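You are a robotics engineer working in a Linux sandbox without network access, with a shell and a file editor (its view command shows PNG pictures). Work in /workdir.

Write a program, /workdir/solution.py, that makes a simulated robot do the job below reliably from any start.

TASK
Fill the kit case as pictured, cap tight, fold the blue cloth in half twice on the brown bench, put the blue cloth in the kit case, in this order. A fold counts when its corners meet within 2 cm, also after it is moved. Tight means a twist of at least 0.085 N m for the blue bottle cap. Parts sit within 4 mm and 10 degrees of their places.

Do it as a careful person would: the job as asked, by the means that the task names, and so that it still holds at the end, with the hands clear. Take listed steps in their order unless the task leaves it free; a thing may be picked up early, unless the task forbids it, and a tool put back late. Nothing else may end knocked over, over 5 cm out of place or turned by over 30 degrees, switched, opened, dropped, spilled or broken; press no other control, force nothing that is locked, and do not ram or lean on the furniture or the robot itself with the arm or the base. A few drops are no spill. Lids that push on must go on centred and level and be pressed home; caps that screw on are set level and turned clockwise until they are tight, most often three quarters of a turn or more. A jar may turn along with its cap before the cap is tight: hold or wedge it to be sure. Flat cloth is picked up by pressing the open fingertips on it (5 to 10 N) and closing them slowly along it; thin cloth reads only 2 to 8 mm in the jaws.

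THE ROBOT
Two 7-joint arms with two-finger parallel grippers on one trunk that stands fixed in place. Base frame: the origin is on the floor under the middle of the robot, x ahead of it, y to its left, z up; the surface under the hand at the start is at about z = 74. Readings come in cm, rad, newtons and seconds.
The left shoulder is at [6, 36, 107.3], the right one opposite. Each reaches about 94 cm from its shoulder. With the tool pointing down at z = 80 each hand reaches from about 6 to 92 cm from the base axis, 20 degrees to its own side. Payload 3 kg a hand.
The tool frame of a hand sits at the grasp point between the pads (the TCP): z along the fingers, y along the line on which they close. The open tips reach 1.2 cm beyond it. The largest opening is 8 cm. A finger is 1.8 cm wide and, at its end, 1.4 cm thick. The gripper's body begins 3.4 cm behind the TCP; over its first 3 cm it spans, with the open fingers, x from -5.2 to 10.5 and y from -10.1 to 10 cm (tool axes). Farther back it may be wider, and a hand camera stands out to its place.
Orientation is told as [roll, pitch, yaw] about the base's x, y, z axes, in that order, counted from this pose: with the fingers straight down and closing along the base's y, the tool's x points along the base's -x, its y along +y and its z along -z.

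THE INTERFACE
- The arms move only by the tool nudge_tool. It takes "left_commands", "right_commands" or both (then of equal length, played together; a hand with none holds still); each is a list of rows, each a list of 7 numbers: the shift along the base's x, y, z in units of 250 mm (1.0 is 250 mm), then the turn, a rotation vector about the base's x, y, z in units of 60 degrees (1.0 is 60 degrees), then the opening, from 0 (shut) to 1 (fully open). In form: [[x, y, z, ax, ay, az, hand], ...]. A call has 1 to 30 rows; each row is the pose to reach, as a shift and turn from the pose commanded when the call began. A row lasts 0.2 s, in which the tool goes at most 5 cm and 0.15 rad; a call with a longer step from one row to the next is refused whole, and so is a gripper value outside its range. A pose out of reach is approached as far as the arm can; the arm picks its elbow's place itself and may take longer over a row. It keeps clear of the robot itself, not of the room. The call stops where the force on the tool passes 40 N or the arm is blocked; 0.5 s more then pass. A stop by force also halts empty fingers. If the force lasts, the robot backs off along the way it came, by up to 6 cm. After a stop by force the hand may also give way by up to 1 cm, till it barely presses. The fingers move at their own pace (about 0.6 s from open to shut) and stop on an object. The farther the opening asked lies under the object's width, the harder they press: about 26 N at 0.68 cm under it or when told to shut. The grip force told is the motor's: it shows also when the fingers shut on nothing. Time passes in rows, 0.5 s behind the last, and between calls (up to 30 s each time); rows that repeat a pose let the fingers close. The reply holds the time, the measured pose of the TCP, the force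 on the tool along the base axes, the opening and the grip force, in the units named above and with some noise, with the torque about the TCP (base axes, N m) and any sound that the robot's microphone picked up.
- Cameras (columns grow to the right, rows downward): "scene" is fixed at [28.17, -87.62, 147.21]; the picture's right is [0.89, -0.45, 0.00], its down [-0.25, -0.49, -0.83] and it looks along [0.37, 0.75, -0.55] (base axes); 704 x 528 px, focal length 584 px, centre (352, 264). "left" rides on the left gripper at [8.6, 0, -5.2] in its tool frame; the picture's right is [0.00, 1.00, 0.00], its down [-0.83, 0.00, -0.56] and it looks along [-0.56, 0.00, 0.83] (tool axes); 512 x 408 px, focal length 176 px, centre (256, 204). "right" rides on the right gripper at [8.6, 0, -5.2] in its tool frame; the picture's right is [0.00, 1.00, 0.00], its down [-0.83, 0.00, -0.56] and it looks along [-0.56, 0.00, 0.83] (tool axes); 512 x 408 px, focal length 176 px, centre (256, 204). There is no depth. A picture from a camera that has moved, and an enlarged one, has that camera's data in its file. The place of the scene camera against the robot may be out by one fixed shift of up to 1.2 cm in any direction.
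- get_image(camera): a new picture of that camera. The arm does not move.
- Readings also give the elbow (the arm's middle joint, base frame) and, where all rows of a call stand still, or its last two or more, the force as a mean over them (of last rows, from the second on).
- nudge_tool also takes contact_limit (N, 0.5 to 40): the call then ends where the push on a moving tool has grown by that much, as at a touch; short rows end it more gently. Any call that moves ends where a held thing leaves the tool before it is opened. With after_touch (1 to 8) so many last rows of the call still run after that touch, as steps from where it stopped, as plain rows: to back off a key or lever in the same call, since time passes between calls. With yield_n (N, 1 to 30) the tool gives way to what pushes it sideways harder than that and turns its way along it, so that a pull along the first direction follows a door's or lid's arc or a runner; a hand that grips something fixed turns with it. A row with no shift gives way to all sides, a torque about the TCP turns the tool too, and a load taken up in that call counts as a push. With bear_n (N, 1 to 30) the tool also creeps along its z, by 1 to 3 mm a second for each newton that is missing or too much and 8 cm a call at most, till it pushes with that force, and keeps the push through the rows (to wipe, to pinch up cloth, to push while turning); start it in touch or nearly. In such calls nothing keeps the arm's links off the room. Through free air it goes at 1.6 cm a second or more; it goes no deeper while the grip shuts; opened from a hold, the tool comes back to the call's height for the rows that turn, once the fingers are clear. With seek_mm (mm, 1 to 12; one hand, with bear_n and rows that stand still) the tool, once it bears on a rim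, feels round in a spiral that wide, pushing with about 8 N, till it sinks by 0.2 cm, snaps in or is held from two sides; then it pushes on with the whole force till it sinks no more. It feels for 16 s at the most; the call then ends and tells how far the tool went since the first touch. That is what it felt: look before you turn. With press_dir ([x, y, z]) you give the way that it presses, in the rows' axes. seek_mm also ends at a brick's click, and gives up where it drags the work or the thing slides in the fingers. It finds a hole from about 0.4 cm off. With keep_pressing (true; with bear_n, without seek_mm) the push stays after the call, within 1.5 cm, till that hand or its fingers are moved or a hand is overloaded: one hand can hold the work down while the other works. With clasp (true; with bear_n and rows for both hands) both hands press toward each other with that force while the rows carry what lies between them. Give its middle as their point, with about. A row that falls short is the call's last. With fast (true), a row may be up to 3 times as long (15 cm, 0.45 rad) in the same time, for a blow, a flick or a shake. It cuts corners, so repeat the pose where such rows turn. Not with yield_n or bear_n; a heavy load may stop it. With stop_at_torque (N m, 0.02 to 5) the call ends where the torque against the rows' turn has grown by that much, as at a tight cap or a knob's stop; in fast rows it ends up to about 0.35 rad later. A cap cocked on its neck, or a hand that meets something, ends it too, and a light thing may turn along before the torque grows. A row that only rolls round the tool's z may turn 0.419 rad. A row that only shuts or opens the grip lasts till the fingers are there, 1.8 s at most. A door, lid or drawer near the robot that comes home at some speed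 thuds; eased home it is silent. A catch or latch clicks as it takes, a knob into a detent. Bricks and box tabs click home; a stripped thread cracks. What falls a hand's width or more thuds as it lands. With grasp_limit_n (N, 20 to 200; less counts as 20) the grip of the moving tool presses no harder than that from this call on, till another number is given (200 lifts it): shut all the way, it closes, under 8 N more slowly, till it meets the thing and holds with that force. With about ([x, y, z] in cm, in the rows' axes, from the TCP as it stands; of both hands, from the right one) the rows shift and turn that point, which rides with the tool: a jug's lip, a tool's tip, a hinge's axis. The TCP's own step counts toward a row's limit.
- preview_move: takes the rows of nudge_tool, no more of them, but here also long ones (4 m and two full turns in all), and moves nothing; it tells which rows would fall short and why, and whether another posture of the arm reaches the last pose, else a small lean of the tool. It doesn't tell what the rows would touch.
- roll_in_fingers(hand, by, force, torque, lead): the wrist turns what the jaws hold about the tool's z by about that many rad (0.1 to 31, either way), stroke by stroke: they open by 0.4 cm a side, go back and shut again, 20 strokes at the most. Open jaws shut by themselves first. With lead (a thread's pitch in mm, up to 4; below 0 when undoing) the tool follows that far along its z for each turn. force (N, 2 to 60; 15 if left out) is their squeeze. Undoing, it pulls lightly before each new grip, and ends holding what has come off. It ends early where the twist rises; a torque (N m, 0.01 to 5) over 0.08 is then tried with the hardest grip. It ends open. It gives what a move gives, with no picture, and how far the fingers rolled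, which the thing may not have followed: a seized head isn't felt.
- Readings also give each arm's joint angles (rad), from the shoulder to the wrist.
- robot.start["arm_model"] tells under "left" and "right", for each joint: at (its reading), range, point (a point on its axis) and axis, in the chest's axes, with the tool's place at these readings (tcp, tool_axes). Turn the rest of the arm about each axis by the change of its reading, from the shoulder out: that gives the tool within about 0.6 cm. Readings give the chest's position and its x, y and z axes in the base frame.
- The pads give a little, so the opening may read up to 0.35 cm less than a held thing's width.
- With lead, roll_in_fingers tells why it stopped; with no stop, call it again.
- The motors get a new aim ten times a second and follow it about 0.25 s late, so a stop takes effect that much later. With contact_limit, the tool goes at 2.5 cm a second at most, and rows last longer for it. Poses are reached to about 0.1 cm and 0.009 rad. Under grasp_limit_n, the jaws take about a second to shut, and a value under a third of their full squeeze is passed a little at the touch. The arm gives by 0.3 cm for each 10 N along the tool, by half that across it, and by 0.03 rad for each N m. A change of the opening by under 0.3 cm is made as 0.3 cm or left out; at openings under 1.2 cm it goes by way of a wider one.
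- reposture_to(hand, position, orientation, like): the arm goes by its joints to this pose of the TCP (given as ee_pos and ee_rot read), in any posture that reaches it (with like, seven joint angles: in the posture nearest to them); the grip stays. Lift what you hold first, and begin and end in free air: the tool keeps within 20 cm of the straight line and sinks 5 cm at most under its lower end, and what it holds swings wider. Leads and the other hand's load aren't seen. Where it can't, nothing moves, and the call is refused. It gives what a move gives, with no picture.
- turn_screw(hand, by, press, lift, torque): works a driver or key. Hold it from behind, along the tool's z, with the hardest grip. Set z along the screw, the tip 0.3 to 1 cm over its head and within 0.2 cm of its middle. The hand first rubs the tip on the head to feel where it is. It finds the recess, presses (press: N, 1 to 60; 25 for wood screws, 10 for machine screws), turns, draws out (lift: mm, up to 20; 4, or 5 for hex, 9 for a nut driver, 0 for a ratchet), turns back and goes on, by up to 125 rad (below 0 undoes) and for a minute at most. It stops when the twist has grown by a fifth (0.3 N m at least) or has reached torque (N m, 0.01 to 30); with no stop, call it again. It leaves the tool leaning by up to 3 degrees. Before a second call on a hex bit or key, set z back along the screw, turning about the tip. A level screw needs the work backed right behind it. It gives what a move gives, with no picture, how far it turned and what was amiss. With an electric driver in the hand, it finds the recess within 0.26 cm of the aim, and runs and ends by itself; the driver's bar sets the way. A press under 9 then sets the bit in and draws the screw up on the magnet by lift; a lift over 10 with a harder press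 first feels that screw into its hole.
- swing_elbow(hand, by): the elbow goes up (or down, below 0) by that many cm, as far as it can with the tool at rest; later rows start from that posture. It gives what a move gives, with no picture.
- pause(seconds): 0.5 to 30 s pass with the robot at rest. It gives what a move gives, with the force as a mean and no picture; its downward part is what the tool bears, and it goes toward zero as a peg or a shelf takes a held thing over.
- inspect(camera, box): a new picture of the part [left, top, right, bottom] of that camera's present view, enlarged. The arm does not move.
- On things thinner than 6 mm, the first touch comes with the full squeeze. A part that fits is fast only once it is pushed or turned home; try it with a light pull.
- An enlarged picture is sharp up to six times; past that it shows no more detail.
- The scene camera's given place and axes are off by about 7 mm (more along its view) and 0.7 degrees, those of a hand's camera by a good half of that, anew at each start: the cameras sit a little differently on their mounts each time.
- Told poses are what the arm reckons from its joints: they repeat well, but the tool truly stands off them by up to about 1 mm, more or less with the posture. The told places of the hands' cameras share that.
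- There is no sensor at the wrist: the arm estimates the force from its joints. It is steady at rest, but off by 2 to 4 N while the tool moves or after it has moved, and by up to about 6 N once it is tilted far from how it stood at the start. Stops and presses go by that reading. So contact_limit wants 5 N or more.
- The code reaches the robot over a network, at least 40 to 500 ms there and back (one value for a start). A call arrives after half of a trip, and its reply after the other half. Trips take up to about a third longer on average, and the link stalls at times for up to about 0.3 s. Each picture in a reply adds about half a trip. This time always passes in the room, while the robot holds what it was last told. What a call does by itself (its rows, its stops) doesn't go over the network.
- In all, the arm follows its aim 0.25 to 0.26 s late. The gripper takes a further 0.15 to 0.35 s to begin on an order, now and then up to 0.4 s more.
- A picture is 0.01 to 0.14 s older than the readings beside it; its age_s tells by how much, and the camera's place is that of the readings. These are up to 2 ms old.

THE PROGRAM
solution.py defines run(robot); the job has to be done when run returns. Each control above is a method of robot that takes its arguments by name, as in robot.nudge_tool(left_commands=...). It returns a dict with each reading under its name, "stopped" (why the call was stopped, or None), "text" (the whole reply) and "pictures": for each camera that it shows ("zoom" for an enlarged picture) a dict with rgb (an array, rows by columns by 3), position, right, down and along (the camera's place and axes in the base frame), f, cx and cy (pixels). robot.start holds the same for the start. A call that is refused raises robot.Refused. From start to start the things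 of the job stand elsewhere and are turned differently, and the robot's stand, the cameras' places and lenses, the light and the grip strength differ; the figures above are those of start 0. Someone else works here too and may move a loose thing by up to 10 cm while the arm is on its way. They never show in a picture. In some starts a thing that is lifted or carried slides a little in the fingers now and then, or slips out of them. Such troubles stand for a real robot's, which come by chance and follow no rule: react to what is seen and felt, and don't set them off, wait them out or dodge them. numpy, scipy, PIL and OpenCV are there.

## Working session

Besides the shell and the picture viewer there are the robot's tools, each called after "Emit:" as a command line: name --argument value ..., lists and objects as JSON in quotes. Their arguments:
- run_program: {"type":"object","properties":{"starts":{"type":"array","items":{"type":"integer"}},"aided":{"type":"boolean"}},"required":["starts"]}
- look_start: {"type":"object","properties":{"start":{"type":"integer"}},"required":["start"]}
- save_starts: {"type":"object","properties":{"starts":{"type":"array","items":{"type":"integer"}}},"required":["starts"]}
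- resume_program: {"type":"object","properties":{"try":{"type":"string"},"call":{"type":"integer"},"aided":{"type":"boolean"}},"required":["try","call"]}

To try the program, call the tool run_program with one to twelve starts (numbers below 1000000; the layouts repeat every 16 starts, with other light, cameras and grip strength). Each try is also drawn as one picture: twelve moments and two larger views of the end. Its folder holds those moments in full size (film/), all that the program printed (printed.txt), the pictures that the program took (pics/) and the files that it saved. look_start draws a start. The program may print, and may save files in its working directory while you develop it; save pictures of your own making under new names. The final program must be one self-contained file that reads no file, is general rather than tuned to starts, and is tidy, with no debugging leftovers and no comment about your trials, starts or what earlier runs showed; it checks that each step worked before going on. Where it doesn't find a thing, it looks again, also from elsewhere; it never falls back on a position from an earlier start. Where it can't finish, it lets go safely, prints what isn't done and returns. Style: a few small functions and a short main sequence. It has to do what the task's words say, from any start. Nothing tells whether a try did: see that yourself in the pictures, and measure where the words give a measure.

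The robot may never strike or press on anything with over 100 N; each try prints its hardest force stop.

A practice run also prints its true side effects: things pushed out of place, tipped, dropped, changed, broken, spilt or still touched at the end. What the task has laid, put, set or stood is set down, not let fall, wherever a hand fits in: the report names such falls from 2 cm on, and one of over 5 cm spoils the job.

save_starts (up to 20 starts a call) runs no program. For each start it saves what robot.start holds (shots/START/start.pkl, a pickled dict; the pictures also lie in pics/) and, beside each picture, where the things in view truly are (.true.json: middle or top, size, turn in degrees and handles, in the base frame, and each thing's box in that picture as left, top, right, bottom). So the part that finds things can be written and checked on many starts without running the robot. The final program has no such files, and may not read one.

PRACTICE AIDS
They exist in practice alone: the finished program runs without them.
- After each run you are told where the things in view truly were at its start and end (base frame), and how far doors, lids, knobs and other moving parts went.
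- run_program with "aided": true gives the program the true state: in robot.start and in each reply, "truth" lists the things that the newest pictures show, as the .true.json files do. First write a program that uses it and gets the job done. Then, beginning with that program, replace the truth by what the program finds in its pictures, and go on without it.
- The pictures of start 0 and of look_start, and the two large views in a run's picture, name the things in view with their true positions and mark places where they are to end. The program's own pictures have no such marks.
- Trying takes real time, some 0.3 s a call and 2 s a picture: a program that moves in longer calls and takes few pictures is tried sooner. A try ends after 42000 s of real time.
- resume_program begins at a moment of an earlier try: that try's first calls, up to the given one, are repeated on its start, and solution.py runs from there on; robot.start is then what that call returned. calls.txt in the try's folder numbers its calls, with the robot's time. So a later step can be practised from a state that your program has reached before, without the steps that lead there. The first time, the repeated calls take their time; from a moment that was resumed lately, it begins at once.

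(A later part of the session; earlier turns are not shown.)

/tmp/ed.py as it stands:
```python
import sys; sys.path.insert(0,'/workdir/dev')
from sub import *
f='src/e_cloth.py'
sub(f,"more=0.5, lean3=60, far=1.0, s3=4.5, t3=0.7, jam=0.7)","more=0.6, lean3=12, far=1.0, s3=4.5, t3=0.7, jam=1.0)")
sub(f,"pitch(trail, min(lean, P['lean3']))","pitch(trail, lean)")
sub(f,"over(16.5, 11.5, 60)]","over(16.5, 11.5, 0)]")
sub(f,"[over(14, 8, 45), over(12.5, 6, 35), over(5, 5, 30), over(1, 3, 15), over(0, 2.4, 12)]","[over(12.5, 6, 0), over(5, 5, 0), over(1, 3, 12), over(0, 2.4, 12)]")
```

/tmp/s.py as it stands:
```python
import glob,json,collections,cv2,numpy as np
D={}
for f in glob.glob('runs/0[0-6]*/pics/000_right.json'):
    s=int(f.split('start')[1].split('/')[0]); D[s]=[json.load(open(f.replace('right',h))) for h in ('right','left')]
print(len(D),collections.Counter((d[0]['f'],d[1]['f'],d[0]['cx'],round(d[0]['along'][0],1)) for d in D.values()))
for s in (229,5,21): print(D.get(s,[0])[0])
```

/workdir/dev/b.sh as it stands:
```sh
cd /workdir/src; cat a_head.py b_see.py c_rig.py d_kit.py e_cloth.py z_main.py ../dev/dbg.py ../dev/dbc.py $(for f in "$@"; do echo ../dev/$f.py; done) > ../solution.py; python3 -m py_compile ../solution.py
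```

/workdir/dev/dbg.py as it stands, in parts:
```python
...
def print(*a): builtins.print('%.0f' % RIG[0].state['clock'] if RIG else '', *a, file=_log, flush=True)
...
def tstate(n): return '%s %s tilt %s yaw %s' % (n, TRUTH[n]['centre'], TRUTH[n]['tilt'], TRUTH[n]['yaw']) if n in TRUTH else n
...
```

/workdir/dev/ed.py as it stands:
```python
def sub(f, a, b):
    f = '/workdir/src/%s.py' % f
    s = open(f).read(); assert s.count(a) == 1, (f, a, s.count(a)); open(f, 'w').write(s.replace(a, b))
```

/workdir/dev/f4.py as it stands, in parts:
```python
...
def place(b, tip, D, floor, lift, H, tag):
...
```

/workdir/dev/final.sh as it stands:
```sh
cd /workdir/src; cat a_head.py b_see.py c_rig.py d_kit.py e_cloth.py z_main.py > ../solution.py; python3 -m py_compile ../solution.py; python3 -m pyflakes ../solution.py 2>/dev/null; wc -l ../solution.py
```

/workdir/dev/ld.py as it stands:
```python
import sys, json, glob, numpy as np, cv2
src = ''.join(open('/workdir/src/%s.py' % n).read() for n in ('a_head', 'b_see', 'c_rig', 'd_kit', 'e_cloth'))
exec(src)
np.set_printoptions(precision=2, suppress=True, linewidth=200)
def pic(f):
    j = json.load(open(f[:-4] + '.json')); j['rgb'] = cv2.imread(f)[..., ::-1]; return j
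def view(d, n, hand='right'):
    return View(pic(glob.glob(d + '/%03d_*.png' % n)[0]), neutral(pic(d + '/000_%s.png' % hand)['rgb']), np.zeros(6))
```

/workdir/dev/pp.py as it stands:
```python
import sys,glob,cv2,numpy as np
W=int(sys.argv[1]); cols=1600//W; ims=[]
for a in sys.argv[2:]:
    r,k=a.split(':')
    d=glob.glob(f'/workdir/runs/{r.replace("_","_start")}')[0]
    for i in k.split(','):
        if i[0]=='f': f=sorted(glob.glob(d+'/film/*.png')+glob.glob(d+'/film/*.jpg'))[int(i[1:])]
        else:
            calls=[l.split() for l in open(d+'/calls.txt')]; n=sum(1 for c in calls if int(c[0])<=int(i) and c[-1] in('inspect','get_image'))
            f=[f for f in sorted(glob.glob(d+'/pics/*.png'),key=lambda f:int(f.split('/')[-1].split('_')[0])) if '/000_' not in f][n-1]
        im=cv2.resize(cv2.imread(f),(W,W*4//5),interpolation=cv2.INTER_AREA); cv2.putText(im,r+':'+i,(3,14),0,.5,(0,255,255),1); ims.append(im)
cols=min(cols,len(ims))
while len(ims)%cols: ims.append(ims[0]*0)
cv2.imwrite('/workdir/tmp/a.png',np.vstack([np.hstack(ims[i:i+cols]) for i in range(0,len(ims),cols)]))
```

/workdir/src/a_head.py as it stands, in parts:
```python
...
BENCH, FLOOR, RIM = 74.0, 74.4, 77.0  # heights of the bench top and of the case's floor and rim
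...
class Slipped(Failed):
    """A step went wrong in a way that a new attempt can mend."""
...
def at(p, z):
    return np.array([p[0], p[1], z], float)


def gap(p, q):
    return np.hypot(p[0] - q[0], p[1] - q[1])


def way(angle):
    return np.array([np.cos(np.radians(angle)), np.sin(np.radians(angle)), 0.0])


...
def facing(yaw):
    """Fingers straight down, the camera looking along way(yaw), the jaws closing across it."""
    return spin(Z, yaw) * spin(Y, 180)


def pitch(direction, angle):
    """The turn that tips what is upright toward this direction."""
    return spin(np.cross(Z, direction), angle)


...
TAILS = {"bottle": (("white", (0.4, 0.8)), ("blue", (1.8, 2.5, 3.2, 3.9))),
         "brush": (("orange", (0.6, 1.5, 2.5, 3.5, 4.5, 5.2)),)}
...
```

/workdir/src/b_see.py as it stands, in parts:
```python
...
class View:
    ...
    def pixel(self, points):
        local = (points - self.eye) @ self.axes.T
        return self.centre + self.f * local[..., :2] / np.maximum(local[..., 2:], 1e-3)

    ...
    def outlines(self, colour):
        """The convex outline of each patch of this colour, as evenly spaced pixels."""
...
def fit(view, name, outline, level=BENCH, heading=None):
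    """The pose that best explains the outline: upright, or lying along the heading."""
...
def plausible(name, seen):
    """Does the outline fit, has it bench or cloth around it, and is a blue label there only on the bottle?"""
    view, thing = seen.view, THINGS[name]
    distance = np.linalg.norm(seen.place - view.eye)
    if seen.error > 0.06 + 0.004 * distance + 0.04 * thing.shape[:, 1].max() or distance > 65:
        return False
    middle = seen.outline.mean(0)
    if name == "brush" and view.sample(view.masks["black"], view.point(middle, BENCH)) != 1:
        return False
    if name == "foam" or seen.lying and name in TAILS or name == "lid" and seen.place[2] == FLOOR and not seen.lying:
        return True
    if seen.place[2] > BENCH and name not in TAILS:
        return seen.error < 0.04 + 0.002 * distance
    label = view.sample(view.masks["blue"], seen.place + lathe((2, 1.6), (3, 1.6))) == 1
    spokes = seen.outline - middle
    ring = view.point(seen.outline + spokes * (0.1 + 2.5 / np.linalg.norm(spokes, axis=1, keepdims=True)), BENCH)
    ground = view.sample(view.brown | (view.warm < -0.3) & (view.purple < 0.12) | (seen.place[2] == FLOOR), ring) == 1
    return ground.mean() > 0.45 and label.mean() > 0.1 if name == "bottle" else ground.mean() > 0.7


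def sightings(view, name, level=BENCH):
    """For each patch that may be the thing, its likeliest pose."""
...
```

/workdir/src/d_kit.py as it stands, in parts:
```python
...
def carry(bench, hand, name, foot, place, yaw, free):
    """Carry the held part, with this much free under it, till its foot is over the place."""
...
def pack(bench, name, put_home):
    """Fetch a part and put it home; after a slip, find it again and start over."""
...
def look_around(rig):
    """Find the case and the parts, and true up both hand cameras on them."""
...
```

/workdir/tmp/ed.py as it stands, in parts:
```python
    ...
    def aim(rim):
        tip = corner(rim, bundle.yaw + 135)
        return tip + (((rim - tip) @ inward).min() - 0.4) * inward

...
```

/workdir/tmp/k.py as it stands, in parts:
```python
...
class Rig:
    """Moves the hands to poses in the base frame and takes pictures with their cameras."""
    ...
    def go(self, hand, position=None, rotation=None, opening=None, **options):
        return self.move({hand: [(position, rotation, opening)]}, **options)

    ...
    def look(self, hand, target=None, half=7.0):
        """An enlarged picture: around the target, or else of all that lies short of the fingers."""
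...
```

View /workdir/tmp/a.png

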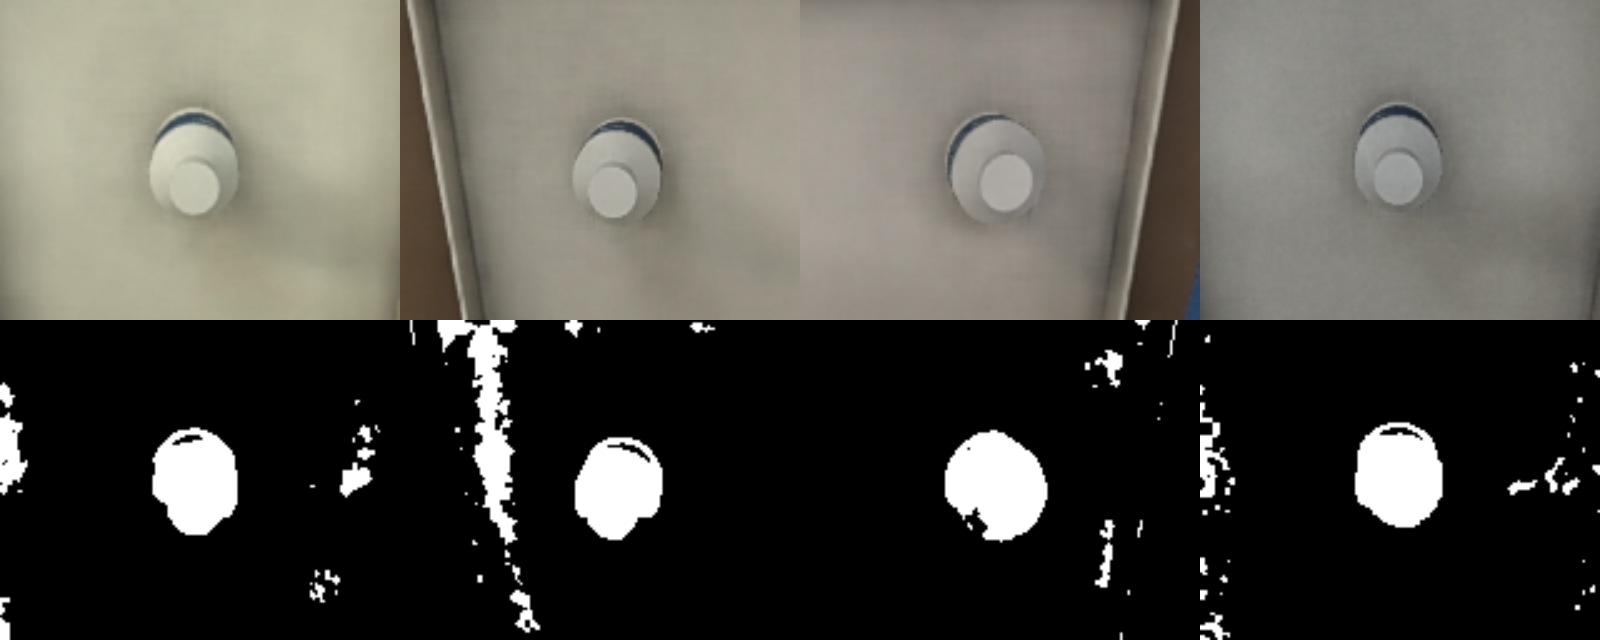

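```bash
cd /workdir; python3 - <<'E'
exec(open('dev/ed.py').read())
sub('b_see', ''' | (seen.place[2] == FLOOR), ring)''', ''', ring)''')
sub('b_see', '''    if name == "foam" or seen.lying and name in TAILS or name == "lid" and seen.place[2] == FLOOR and not seen.lying:
''', '''    if name == "foam" or (name in TAILS if seen.lying else thing.colour == "white" and seen.place[2] == FLOOR):
''')
E
cat > dev/drop2.py <<'E'

_seat = seat; DROPPED = []; ST = int((re.findall(r'start(\d+)', os.getcwd()) or [0])[-1])
def seat(bench, name, foot, *a):
    rig, rng = bench.rig, np.random.default_rng(ST)
    if name == WHAT and not DROPPED:
        carry(bench, "right", name, foot, at(bench.foam.place + (rng.uniform(-17, -8), rng.uniform(-3, 6), 0), FLOOR), 80, rng.choice([3, 4]))
        if ST % 3: rig.go("right", None, pitch(way(rng.uniform(0, 360)), 30) * facing(80))
        DROPPED.append(1); rig.go("right", opening=8); rig.go("right", rig.aim["right"][0] + 6 * Z, facing(80)); rig.look("right"); print('DROPPED', tstate(name))
        raise Slipped("dropped")
    return _seat(bench, name, foot, *a)
def run(robot):
    rig = Rig(robot); bench = look_around(rig)
    try: pack(bench, WHAT, insert)
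    except Failed as e: print('Stopped', e)
WHAT = "bottle"
E
sh dev/b.sh drop2
```

```text
(no output)
```

Emit:
run_program --starts '[377,380,383,386,378,381]' --aided true

```text
start 377: the program ran to its end; ended at 283 s after 148 calls; force stops 0; side effects: none; picture: runs/203_start377/film.png
truly, at the start (base frame, cm): silver dip bottle middle [47.3, 23.5, 77.6], turned 160.0 degrees; red polish pot middle [38.3, 24.5, 76.1], turned -163.0 degrees; round brush middle [71.7, 18.7, 79.2], turned 104.0 degrees; blue bottle cap middle [56.7, 24.3, 74.8], turned -17.0 degrees; white pot lid middle [64.1, 21.4, 74.5], turned -71.0 degrees; blue cloth middle [57.1, -3.5, 74.0], its own corners [[39.9, 10.6, 74.1], [43.0, -19.5, 74.1], [73.3, -17.0, 74.1], [70.2, 13.1, 74.1]], 100% lying open; brown bench top [69.0, -2.0, 74.0], turned -90.0 degrees; kit case top [51.0, -32.0, 74.4], turned -90.0 degrees; kit case middle [54.0, -32.0, 75.5], turned -90.0 degrees; brush block middle [71.7, 18.7, 75.2], turned -76.0 degrees
truly, at the end (base frame, cm): silver dip bottle middle [39.1, -7.1, 77.6], turned -30.0 degrees; red polish pot middle [38.3, 24.5, 76.1], turned -163.0 degrees; round brush middle [71.7, 18.7, 79.2], turned 104.0 degrees; blue bottle cap middle [56.7, 24.3, 74.8], turned -17.0 degrees; white pot lid middle [64.1, 21.4, 74.5], turned -71.0 degrees; blue cloth middle [57.1, -3.5, 74.0], its own corners [[39.9, 10.6, 74.1], [43.0, -19.5, 74.1], [73.3, -17.0, 74.1], [70.2, 13.1, 74.1]], 100% lying open; brown bench top [69.0, -2.0, 74.0], turned -90.0 degrees; kit case top [51.0, -32.0, 74.4], turned -90.0 degrees; kit case middle [54.0, -32.0, 75.5], turned -90.0 degrees

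start 380: the program ran to its end; ended at 203 s after 110 calls; force stops 0; side effects: none; picture: runs/203_start380/film.png
truly, at the start (base frame, cm): silver dip bottle middle [64.6, 27.9, 77.6], turned -18.0 degrees; red polish pot middle [48.7, 21.5, 76.1], turned 161.0 degrees; round brush middle [70.7, 20.5, 79.2], turned 67.0 degrees; blue bottle cap middle [58.5, 32.6, 74.8], turned -101.0 degrees; white pot lid middle [44.9, 28.4, 74.5], turned -148.0 degrees; blue cloth middle [49.7, -7.0, 74.0], its own corners [[31.3, 5.4, 74.1], [37.2, -24.3, 74.1], [67.1, -18.9, 74.1], [61.2, 10.8, 74.1]], 100% lying open; brown bench top [64.0, -7.0, 74.0], turned -90.0 degrees; kit case top [46.0, -37.0, 74.4], turned -90.0 degrees; care kit leaflet middle [84.4, -12.3, 87.3], turned -87.0 degrees; brush block middle [70.7, 20.5, 75.2], turned -113.0 degrees; kit case middle [49.0, -37.0, 75.5], turned -90.0 degrees
truly, at the end (base frame, cm): silver dip bottle middle [59.5, -30.5, 78.0], turned -24.0 degrees; red polish pot middle [48.7, 21.5, 76.1], turned 161.0 degrees; round brush middle [70.7, 20.5, 79.2], turned 67.0 degrees; blue bottle cap middle [58.5, 32.6, 74.8], turned -101.0 degrees; white pot lid middle [44.9, 28.4, 74.5], turned -148.0 degrees; blue cloth middle [49.7, -7.0, 74.0], its own corners [[31.3, 5.4, 74.1], [37.2, -24.3, 74.1], [67.1, -18.9, 74.1], [61.2, 10.8, 74.1]], 100% lying open; brown bench top [64.0, -7.0, 74.0], turned -90.0 degrees; kit case top [46.0, -37.0, 74.4], turned -90.0 degrees; kit case middle [49.0, -37.0, 75.5], turned -90.0 degrees; care kit leaflet middle [84.4, -12.3, 87.3], turned -87.0 degrees

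start 383: the program ran to its end; ended at 339 s after 159 calls; force stops 0; side effects: none; picture: runs/203_start383/film.png
truly, at the start (base frame, cm): silver dip bottle middle [58.3, 35.1, 77.6], turned 6.0 degrees; red polish pot middle [40.9, 33.1, 76.1], turned 111.0 degrees; round brush middle [58.0, 19.9, 79.2], turned 88.0 degrees; blue bottle cap middle [33.4, 16.9, 74.8], turned -130.0 degrees; white pot lid middle [25.6, 20.6, 74.5], turned 136.0 degrees; blue cloth middle [41.8, -2.0, 74.0], its own corners [[24.9, 12.4, 74.1], [27.4, -17.8, 74.1], [57.7, -15.9, 74.1], [55.2, 14.3, 74.1]], 100% lying open; brown bench top [54.0, -2.0, 74.0], turned -90.0 degrees; kit case top [36.0, -32.0, 74.4], turned -90.0 degrees; care kit leaflet middle [73.2, -14.8, 87.3], turned -95.0 degrees; brush block middle [58.0, 19.9, 75.2], turned -92.0 degrees; kit case middle [39.0, -32.0, 75.5], turned -90.0 degrees
truly, at the end (base frame, cm): silver dip bottle middle [49.5, -25.5, 78.0], turned -133.0 degrees; red polish pot middle [40.9, 33.1, 76.1], turned 111.0 degrees; round brush middle [58.0, 19.9, 79.2], turned 88.0 degrees; blue bottle cap middle [33.4, 16.9, 74.8], turned -130.0 degrees; white pot lid middle [25.6, 20.6, 74.5], turned 136.0 degrees; blue cloth middle [41.8, -2.0, 74.0], its own corners [[24.9, 12.4, 74.1], [27.4, -17.8, 74.1], [57.7, -15.9, 74.1], [55.2, 14.3, 74.1]], 100% lying open; brown bench top [54.0, -2.0, 74.0], turned -90.0 degrees; kit case top [36.0, -32.0, 74.4], turned -90.0 degrees; kit case middle [39.0, -32.0, 75.5], turned -90.0 degrees; care kit leaflet middle [73.2, -14.8, 87.3], turned -95.0 degrees

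start 386: the program ran to its end; ended at 276 s after 147 calls; force stops 0; side effects: none; picture: runs/203_start386/film.png
truly, at the start (base frame, cm): silver dip bottle middle [42.5, 35.9, 77.6], turned 15.0 degrees; red polish pot middle [39.1, 20.5, 76.1], turned -105.0 degrees; round brush middle [58.3, 29.7, 79.2], turned 72.0 degrees; blue bottle cap middle [45.2, 17.8, 74.8], turned 147.0 degrees; white pot lid middle [51.2, 25.2, 74.5], turned -174.0 degrees; blue cloth middle [47.2, -3.1, 74.0], its own corners [[30.1, 11.1, 74.1], [33.0, -19.0, 74.1], [63.3, -16.7, 74.1], [60.4, 13.4, 74.1]], 100% lying open; brown bench top [59.0, -2.0, 74.0], turned -90.0 degrees; kit case top [41.0, -32.0, 74.4], turned -90.0 degrees; brush block middle [58.3, 29.7, 75.2], turned -108.0 degrees; care kit leaflet middle [77.1, 8.0, 87.3], turned -101.0 degrees; kit case middle [44.0, -32.0, 75.5], turned -90.0 degrees
truly, at the end (base frame, cm): silver dip bottle middle [54.5, -25.4, 78.0], turned -85.0 degrees; red polish pot middle [39.1, 20.5, 76.1], turned -105.0 degrees; round brush middle [58.3, 29.7, 79.2], turned 72.0 degrees; blue bottle cap middle [45.2, 17.8, 74.8], turned 147.0 degrees; white pot lid middle [51.2, 25.2, 74.5], turned -174.0 degrees; blue cloth middle [47.2, -3.1, 74.0], its own corners [[30.1, 11.1, 74.1], [33.0, -19.0, 74.1], [63.3, -16.7, 74.1], [60.4, 13.4, 74.1]], 100% lying open; brown bench top [59.0, -2.0, 74.0], turned -90.0 degrees; kit case top [41.0, -32.0, 74.4], turned -90.0 degrees; kit case middle [44.0, -32.0, 75.5], turned -90.0 degrees; brush block middle [58.3, 29.7, 75.2], turned -108.0 degrees; care kit leaflet middle [77.1, 8.0, 87.3], turned -101.0 degrees

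start 378: the program ran to its end; ended at 281 s after 144 calls; force stops 0; side effects: none; picture: runs/203_start378/film.png
truly, at the start (base frame, cm): silver dip bottle middle [39.0, 36.7, 77.6], turned -144.0 degrees; red polish pot middle [48.9, 32.5, 76.1], turned -74.0 degrees; round brush middle [51.5, 39.3, 79.2], turned 96.0 degrees; blue bottle cap middle [42.9, 53.5, 74.8], turned 52.0 degrees; white pot lid middle [35.7, 28.6, 74.5], turned -115.0 degrees; blue cloth middle [53.0, 6.7, 74.0], its own corners [[36.9, 22.0, 74.1], [37.7, -8.2, 74.1], [68.1, -8.0, 74.1], [67.3, 22.2, 74.1]], 100% lying open; brown bench top [64.0, 8.0, 74.0], turned -90.0 degrees; kit case top [46.0, -22.0, 74.4], turned -90.0 degrees; brush block middle [51.5, 39.3, 75.2], turned -84.0 degrees; kit case middle [49.0, -22.0, 75.5], turned -90.0 degrees; care kit leaflet middle [82.1, 19.5, 87.3], turned -103.0 degrees
truly, at the end (base frame, cm): silver dip bottle middle [59.4, -15.7, 78.0], turned -66.0 degrees; red polish pot middle [48.9, 32.5, 76.1], turned -74.0 degrees; round brush middle [51.5, 39.3, 79.2], turned 96.0 degrees; blue bottle cap middle [42.9, 53.5, 74.8], turned 52.0 degrees; white pot lid middle [35.7, 28.6, 74.5], turned -115.0 degrees; blue cloth middle [53.0, 6.7, 74.0], its own corners [[36.9, 22.0, 74.1], [37.7, -8.2, 74.1], [68.1, -8.0, 74.1], [67.3, 22.2, 74.1]], 100% lying open; brown bench top [64.0, 8.0, 74.0], turned -90.0 degrees; kit case top [46.0, -22.1, 74.4], turned -90.0 degrees; kit case middle [49.0, -22.1, 75.5], turned -90.0 degrees; brush block middle [51.5, 39.3, 75.2], turned -84.0 degrees

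start 381: the program ran to its end; ended at 232 s after 120 calls; force stops 0; side effects: none; picture: runs/203_start381/film.png
truly, at the start (base frame, cm): silver dip bottle middle [49.0, 33.3, 77.6], turned 43.0 degrees; red polish pot middle [53.9, 23.8, 76.1], turned -135.0 degrees; round brush middle [63.9, 19.2, 79.2], turned 95.0 degrees; blue bottle cap middle [47.2, 21.2, 74.8], turned 39.0 degrees; white pot lid middle [64.6, 34.8, 74.5], turned 169.0 degrees; blue cloth middle [57.0, -3.2, 74.0], its own corners [[39.2, 10.1, 74.1], [43.6, -19.8, 74.1], [73.7, -16.0, 74.1], [69.4, 13.9, 74.1]], 100% lying open; brown bench top [69.0, -2.0, 74.0], turned -90.0 degrees; kit case top [51.0, -32.0, 74.4], turned -90.0 degrees; brush block middle [63.9, 19.2, 75.2], turned -85.0 degrees; kit case middle [54.0, -32.0, 75.5], turned -90.0 degrees; care kit leaflet middle [88.5, 1.6, 87.3], turned -79.0 degrees
truly, at the end (base frame, cm): silver dip bottle middle [64.5, -25.5, 78.0], turned 167.0 degrees; red polish pot middle [53.9, 23.8, 76.1], turned -135.0 degrees; round brush middle [63.9, 19.2, 79.2], turned 95.0 degrees; blue bottle cap middle [47.2, 21.2, 74.8], turned 39.0 degrees; white pot lid middle [64.6, 34.8, 74.5], turned 169.0 degrees; blue cloth middle [57.0, -3.2, 74.0], its own corners [[39.2, 10.1, 74.1], [43.6, -19.8, 74.1], [73.7, -16.0, 74.1], [69.4, 13.9, 74.1]], 100% lying open; brown bench top [69.0, -2.0, 74.0], turned -90.0 degrees; kit case top [51.0, -32.0, 74.4], turned -90.0 degrees; kit case middle [54.0, -32.0, 75.5], turned -90.0 degrees; care kit leaflet middle [88.5, 1.6, 87.3], turned -79.0 degrees
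```

```bash
cd /workdir; for s in 377 383; do cut -c1-150 runs/203_start$s/log.txt; echo; done;  cat > tmp/t.py <<'E'
exec(open('/workdir/dev/ld.py').read())
ims = []; p = (39.1, -7.1)
d = 'runs/203_start377/pics'; ns = sorted(int(f.split('/')[-1][:3]) for f in glob.glob(d + '/*.png'))[-14:]
for n in ns:
    hand = 'left' if pic(glob.glob(d + '/%03d*.png' % n)[0])['position'][1] > 3 else 'right'
    v = view(d, n, hand); u, w = v.pixel(at(p, 78)).astype(int)
    if not (30 < u < 480 and 30 < w < 380): continue
    print(n, hand, [(s.place, round(s.error, 3), s.lying) for s in sightings(v, 'bottle')], [round(f.error, 2) for f in [fit(v, 'bottle', o) for o in v.outlines('white')] if f and gap(f.place, p) < 3])
    ims.append(np.vstack([cv2.resize(cv2.imread(glob.glob(d + '/%03d*.png' % n)[0]), (320, 256)), cv2.resize(np.uint8(np.dstack([v.masks['white'], v.masks['blue'], v.brown])) * 255, (320, 256))]))
cv2.imwrite('tmp/a.png', np.hstack(ims[:5]))
E
python3 tmp/t.py
```

```text
83 locate #44 right bottle [-0.04 -0.02] 45 
111 DROPPED bottle [51.8, -28.8, 76.2] tilt 90 yaw 171.0
111 Trying again: dropped.
124   NOT PACKED bottle [51.8, -28.8, 76.2] tilt 90 yaw 171.0
167 search #86 bottle [-0.67 -3.53]
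177 locate #92 right bottle [-0.5  -3.69] 80 LYING 81
182 locate #96 right bottle [0.6  2.75] 78 LYING -102
237 locate #126 right bottle NONE bottle [39.1, -7.1, 77.6] tilt 180 yaw -30.0
283 Stopped the bottle is not in sight

66 locate #34 left bottle [ 0.01 -0.07] 18 
101 locate #49 right bottle [-0.09 -0.09] 79 
129 DROPPED bottle [33.6, -30.5, 76.2] tilt 90 yaw 12.0
129 Trying again: dropped.
142   NOT PACKED bottle [33.6, -30.5, 76.2] tilt 90 yaw 12.0
187 search #88 bottle [-0.43  3.9 ]
203 locate #96 right bottle [ 0.62 -2.49] -74 LYING 106
221 locate #106 right bottle [-0.3   3.66] 98 LYING -82
292 locate #135 right bottle [-0.07 -0.04] 77 
327   seat bottle True 1 [78.91] [0.03 0.  ] 0.76

150 right [] [np.float64(0.6)]
152 right [] [np.float64(0.49)]
155 right [] []
163 left [] [np.float64(0.42)]
173 right [] [np.float64(0.34)]
```

View /workdir/tmp/a.png

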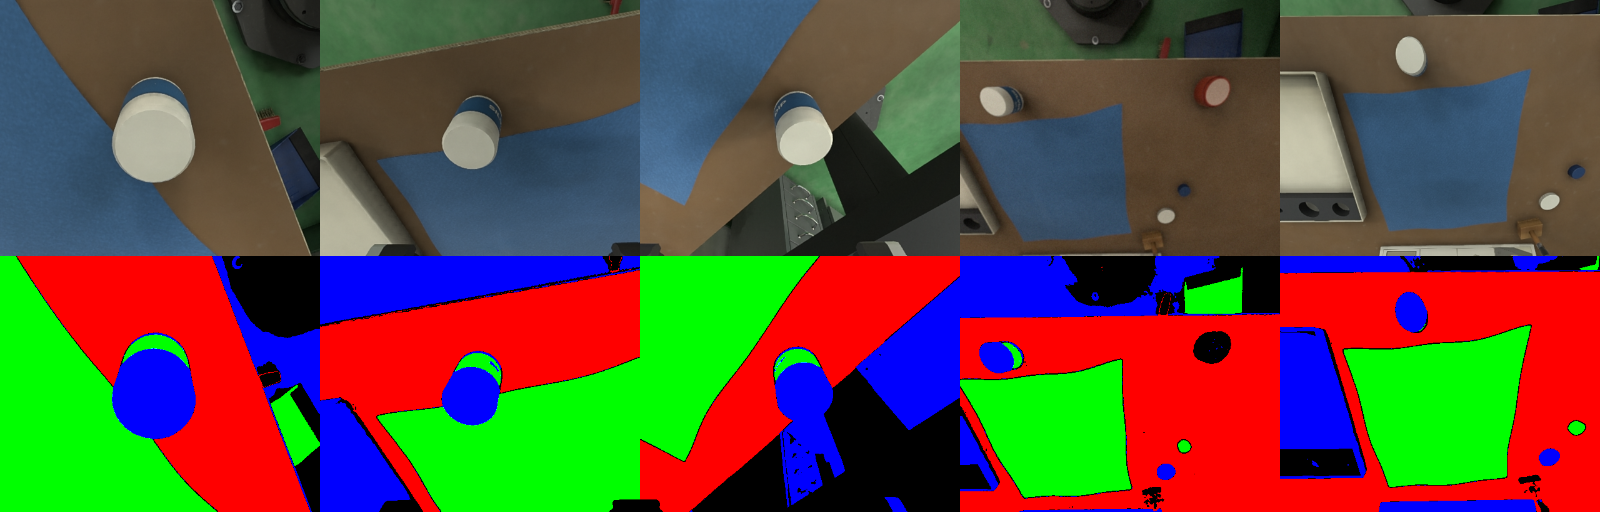

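```bash
cd /workdir; sed '/LAY/q' runs/202_start381/log.txt | cut -c1-130 | tail -19; python3 dev/pp.py 400 202_381:f5,f6,f7,306
```

```text
300 locate #158 right pot [-0.03  0.03] 71 
334   seat pot True 1 [78.45] [0.09 0.03] 0.59
349 locate #185 left lid [-0.09  0.  ] 18 
386 locate #201 right lid [ 0.09 -0.02] 71 
410 DROPPED lid [54.3, -26.6, 74.9] tilt 0 yaw 151.0
410 Trying again: dropped.
422   NOT PACKED lid [54.3, -26.6, 74.9] tilt 0 yaw 151.0
475 locate #247 right lid [-0.01  0.07] 61 
504   seat lid True 1 [79.51] [ 0.16 -0.02] 0.84
504   #267 heard: snap
532 locate #279 left brush [0.49 0.01] 3 
581 locate #306 right brush [3.88 2.5 ] 33 LYING -147
598 locate #314 left brush [3.73 2.71] 34 LYING -145
649 locate #339 left brush [0.04 0.09] 21 
682 locate #355 right brush [ 0.06 -0.02] 71 
736   SEAT brush True 5 [83.28 83.29 80.88] [0.11 0.09] 0.99
770   shut #410 right t0.7/0.15=0.24
787   shut #417 left t0.5/0.12=0.24
799 LAY 443 135 434 -167
```

View /workdir/tmp/a.png

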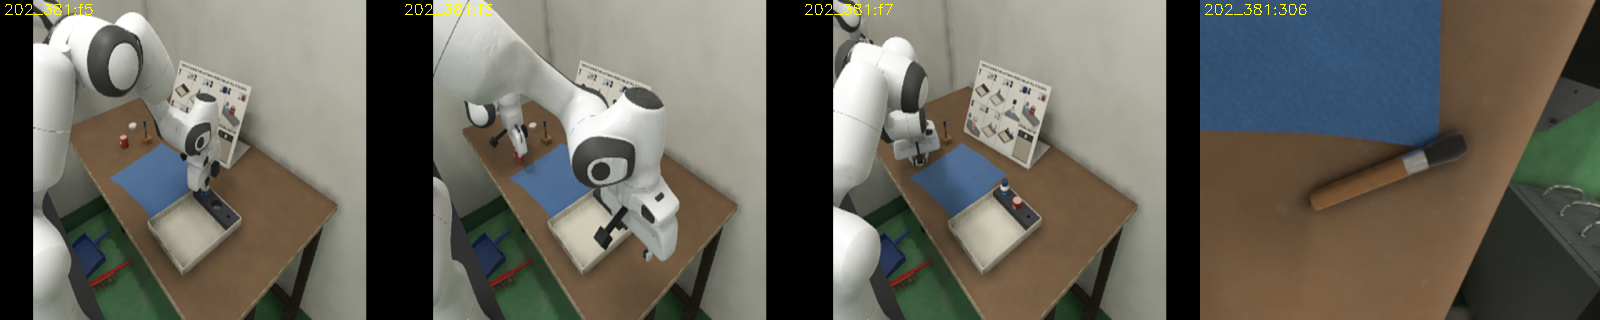

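```bash
cd /workdir; sh dev/final.sh; cp solution.py dev/fallback_204.py
```

```text
1245 ../solution.py
```

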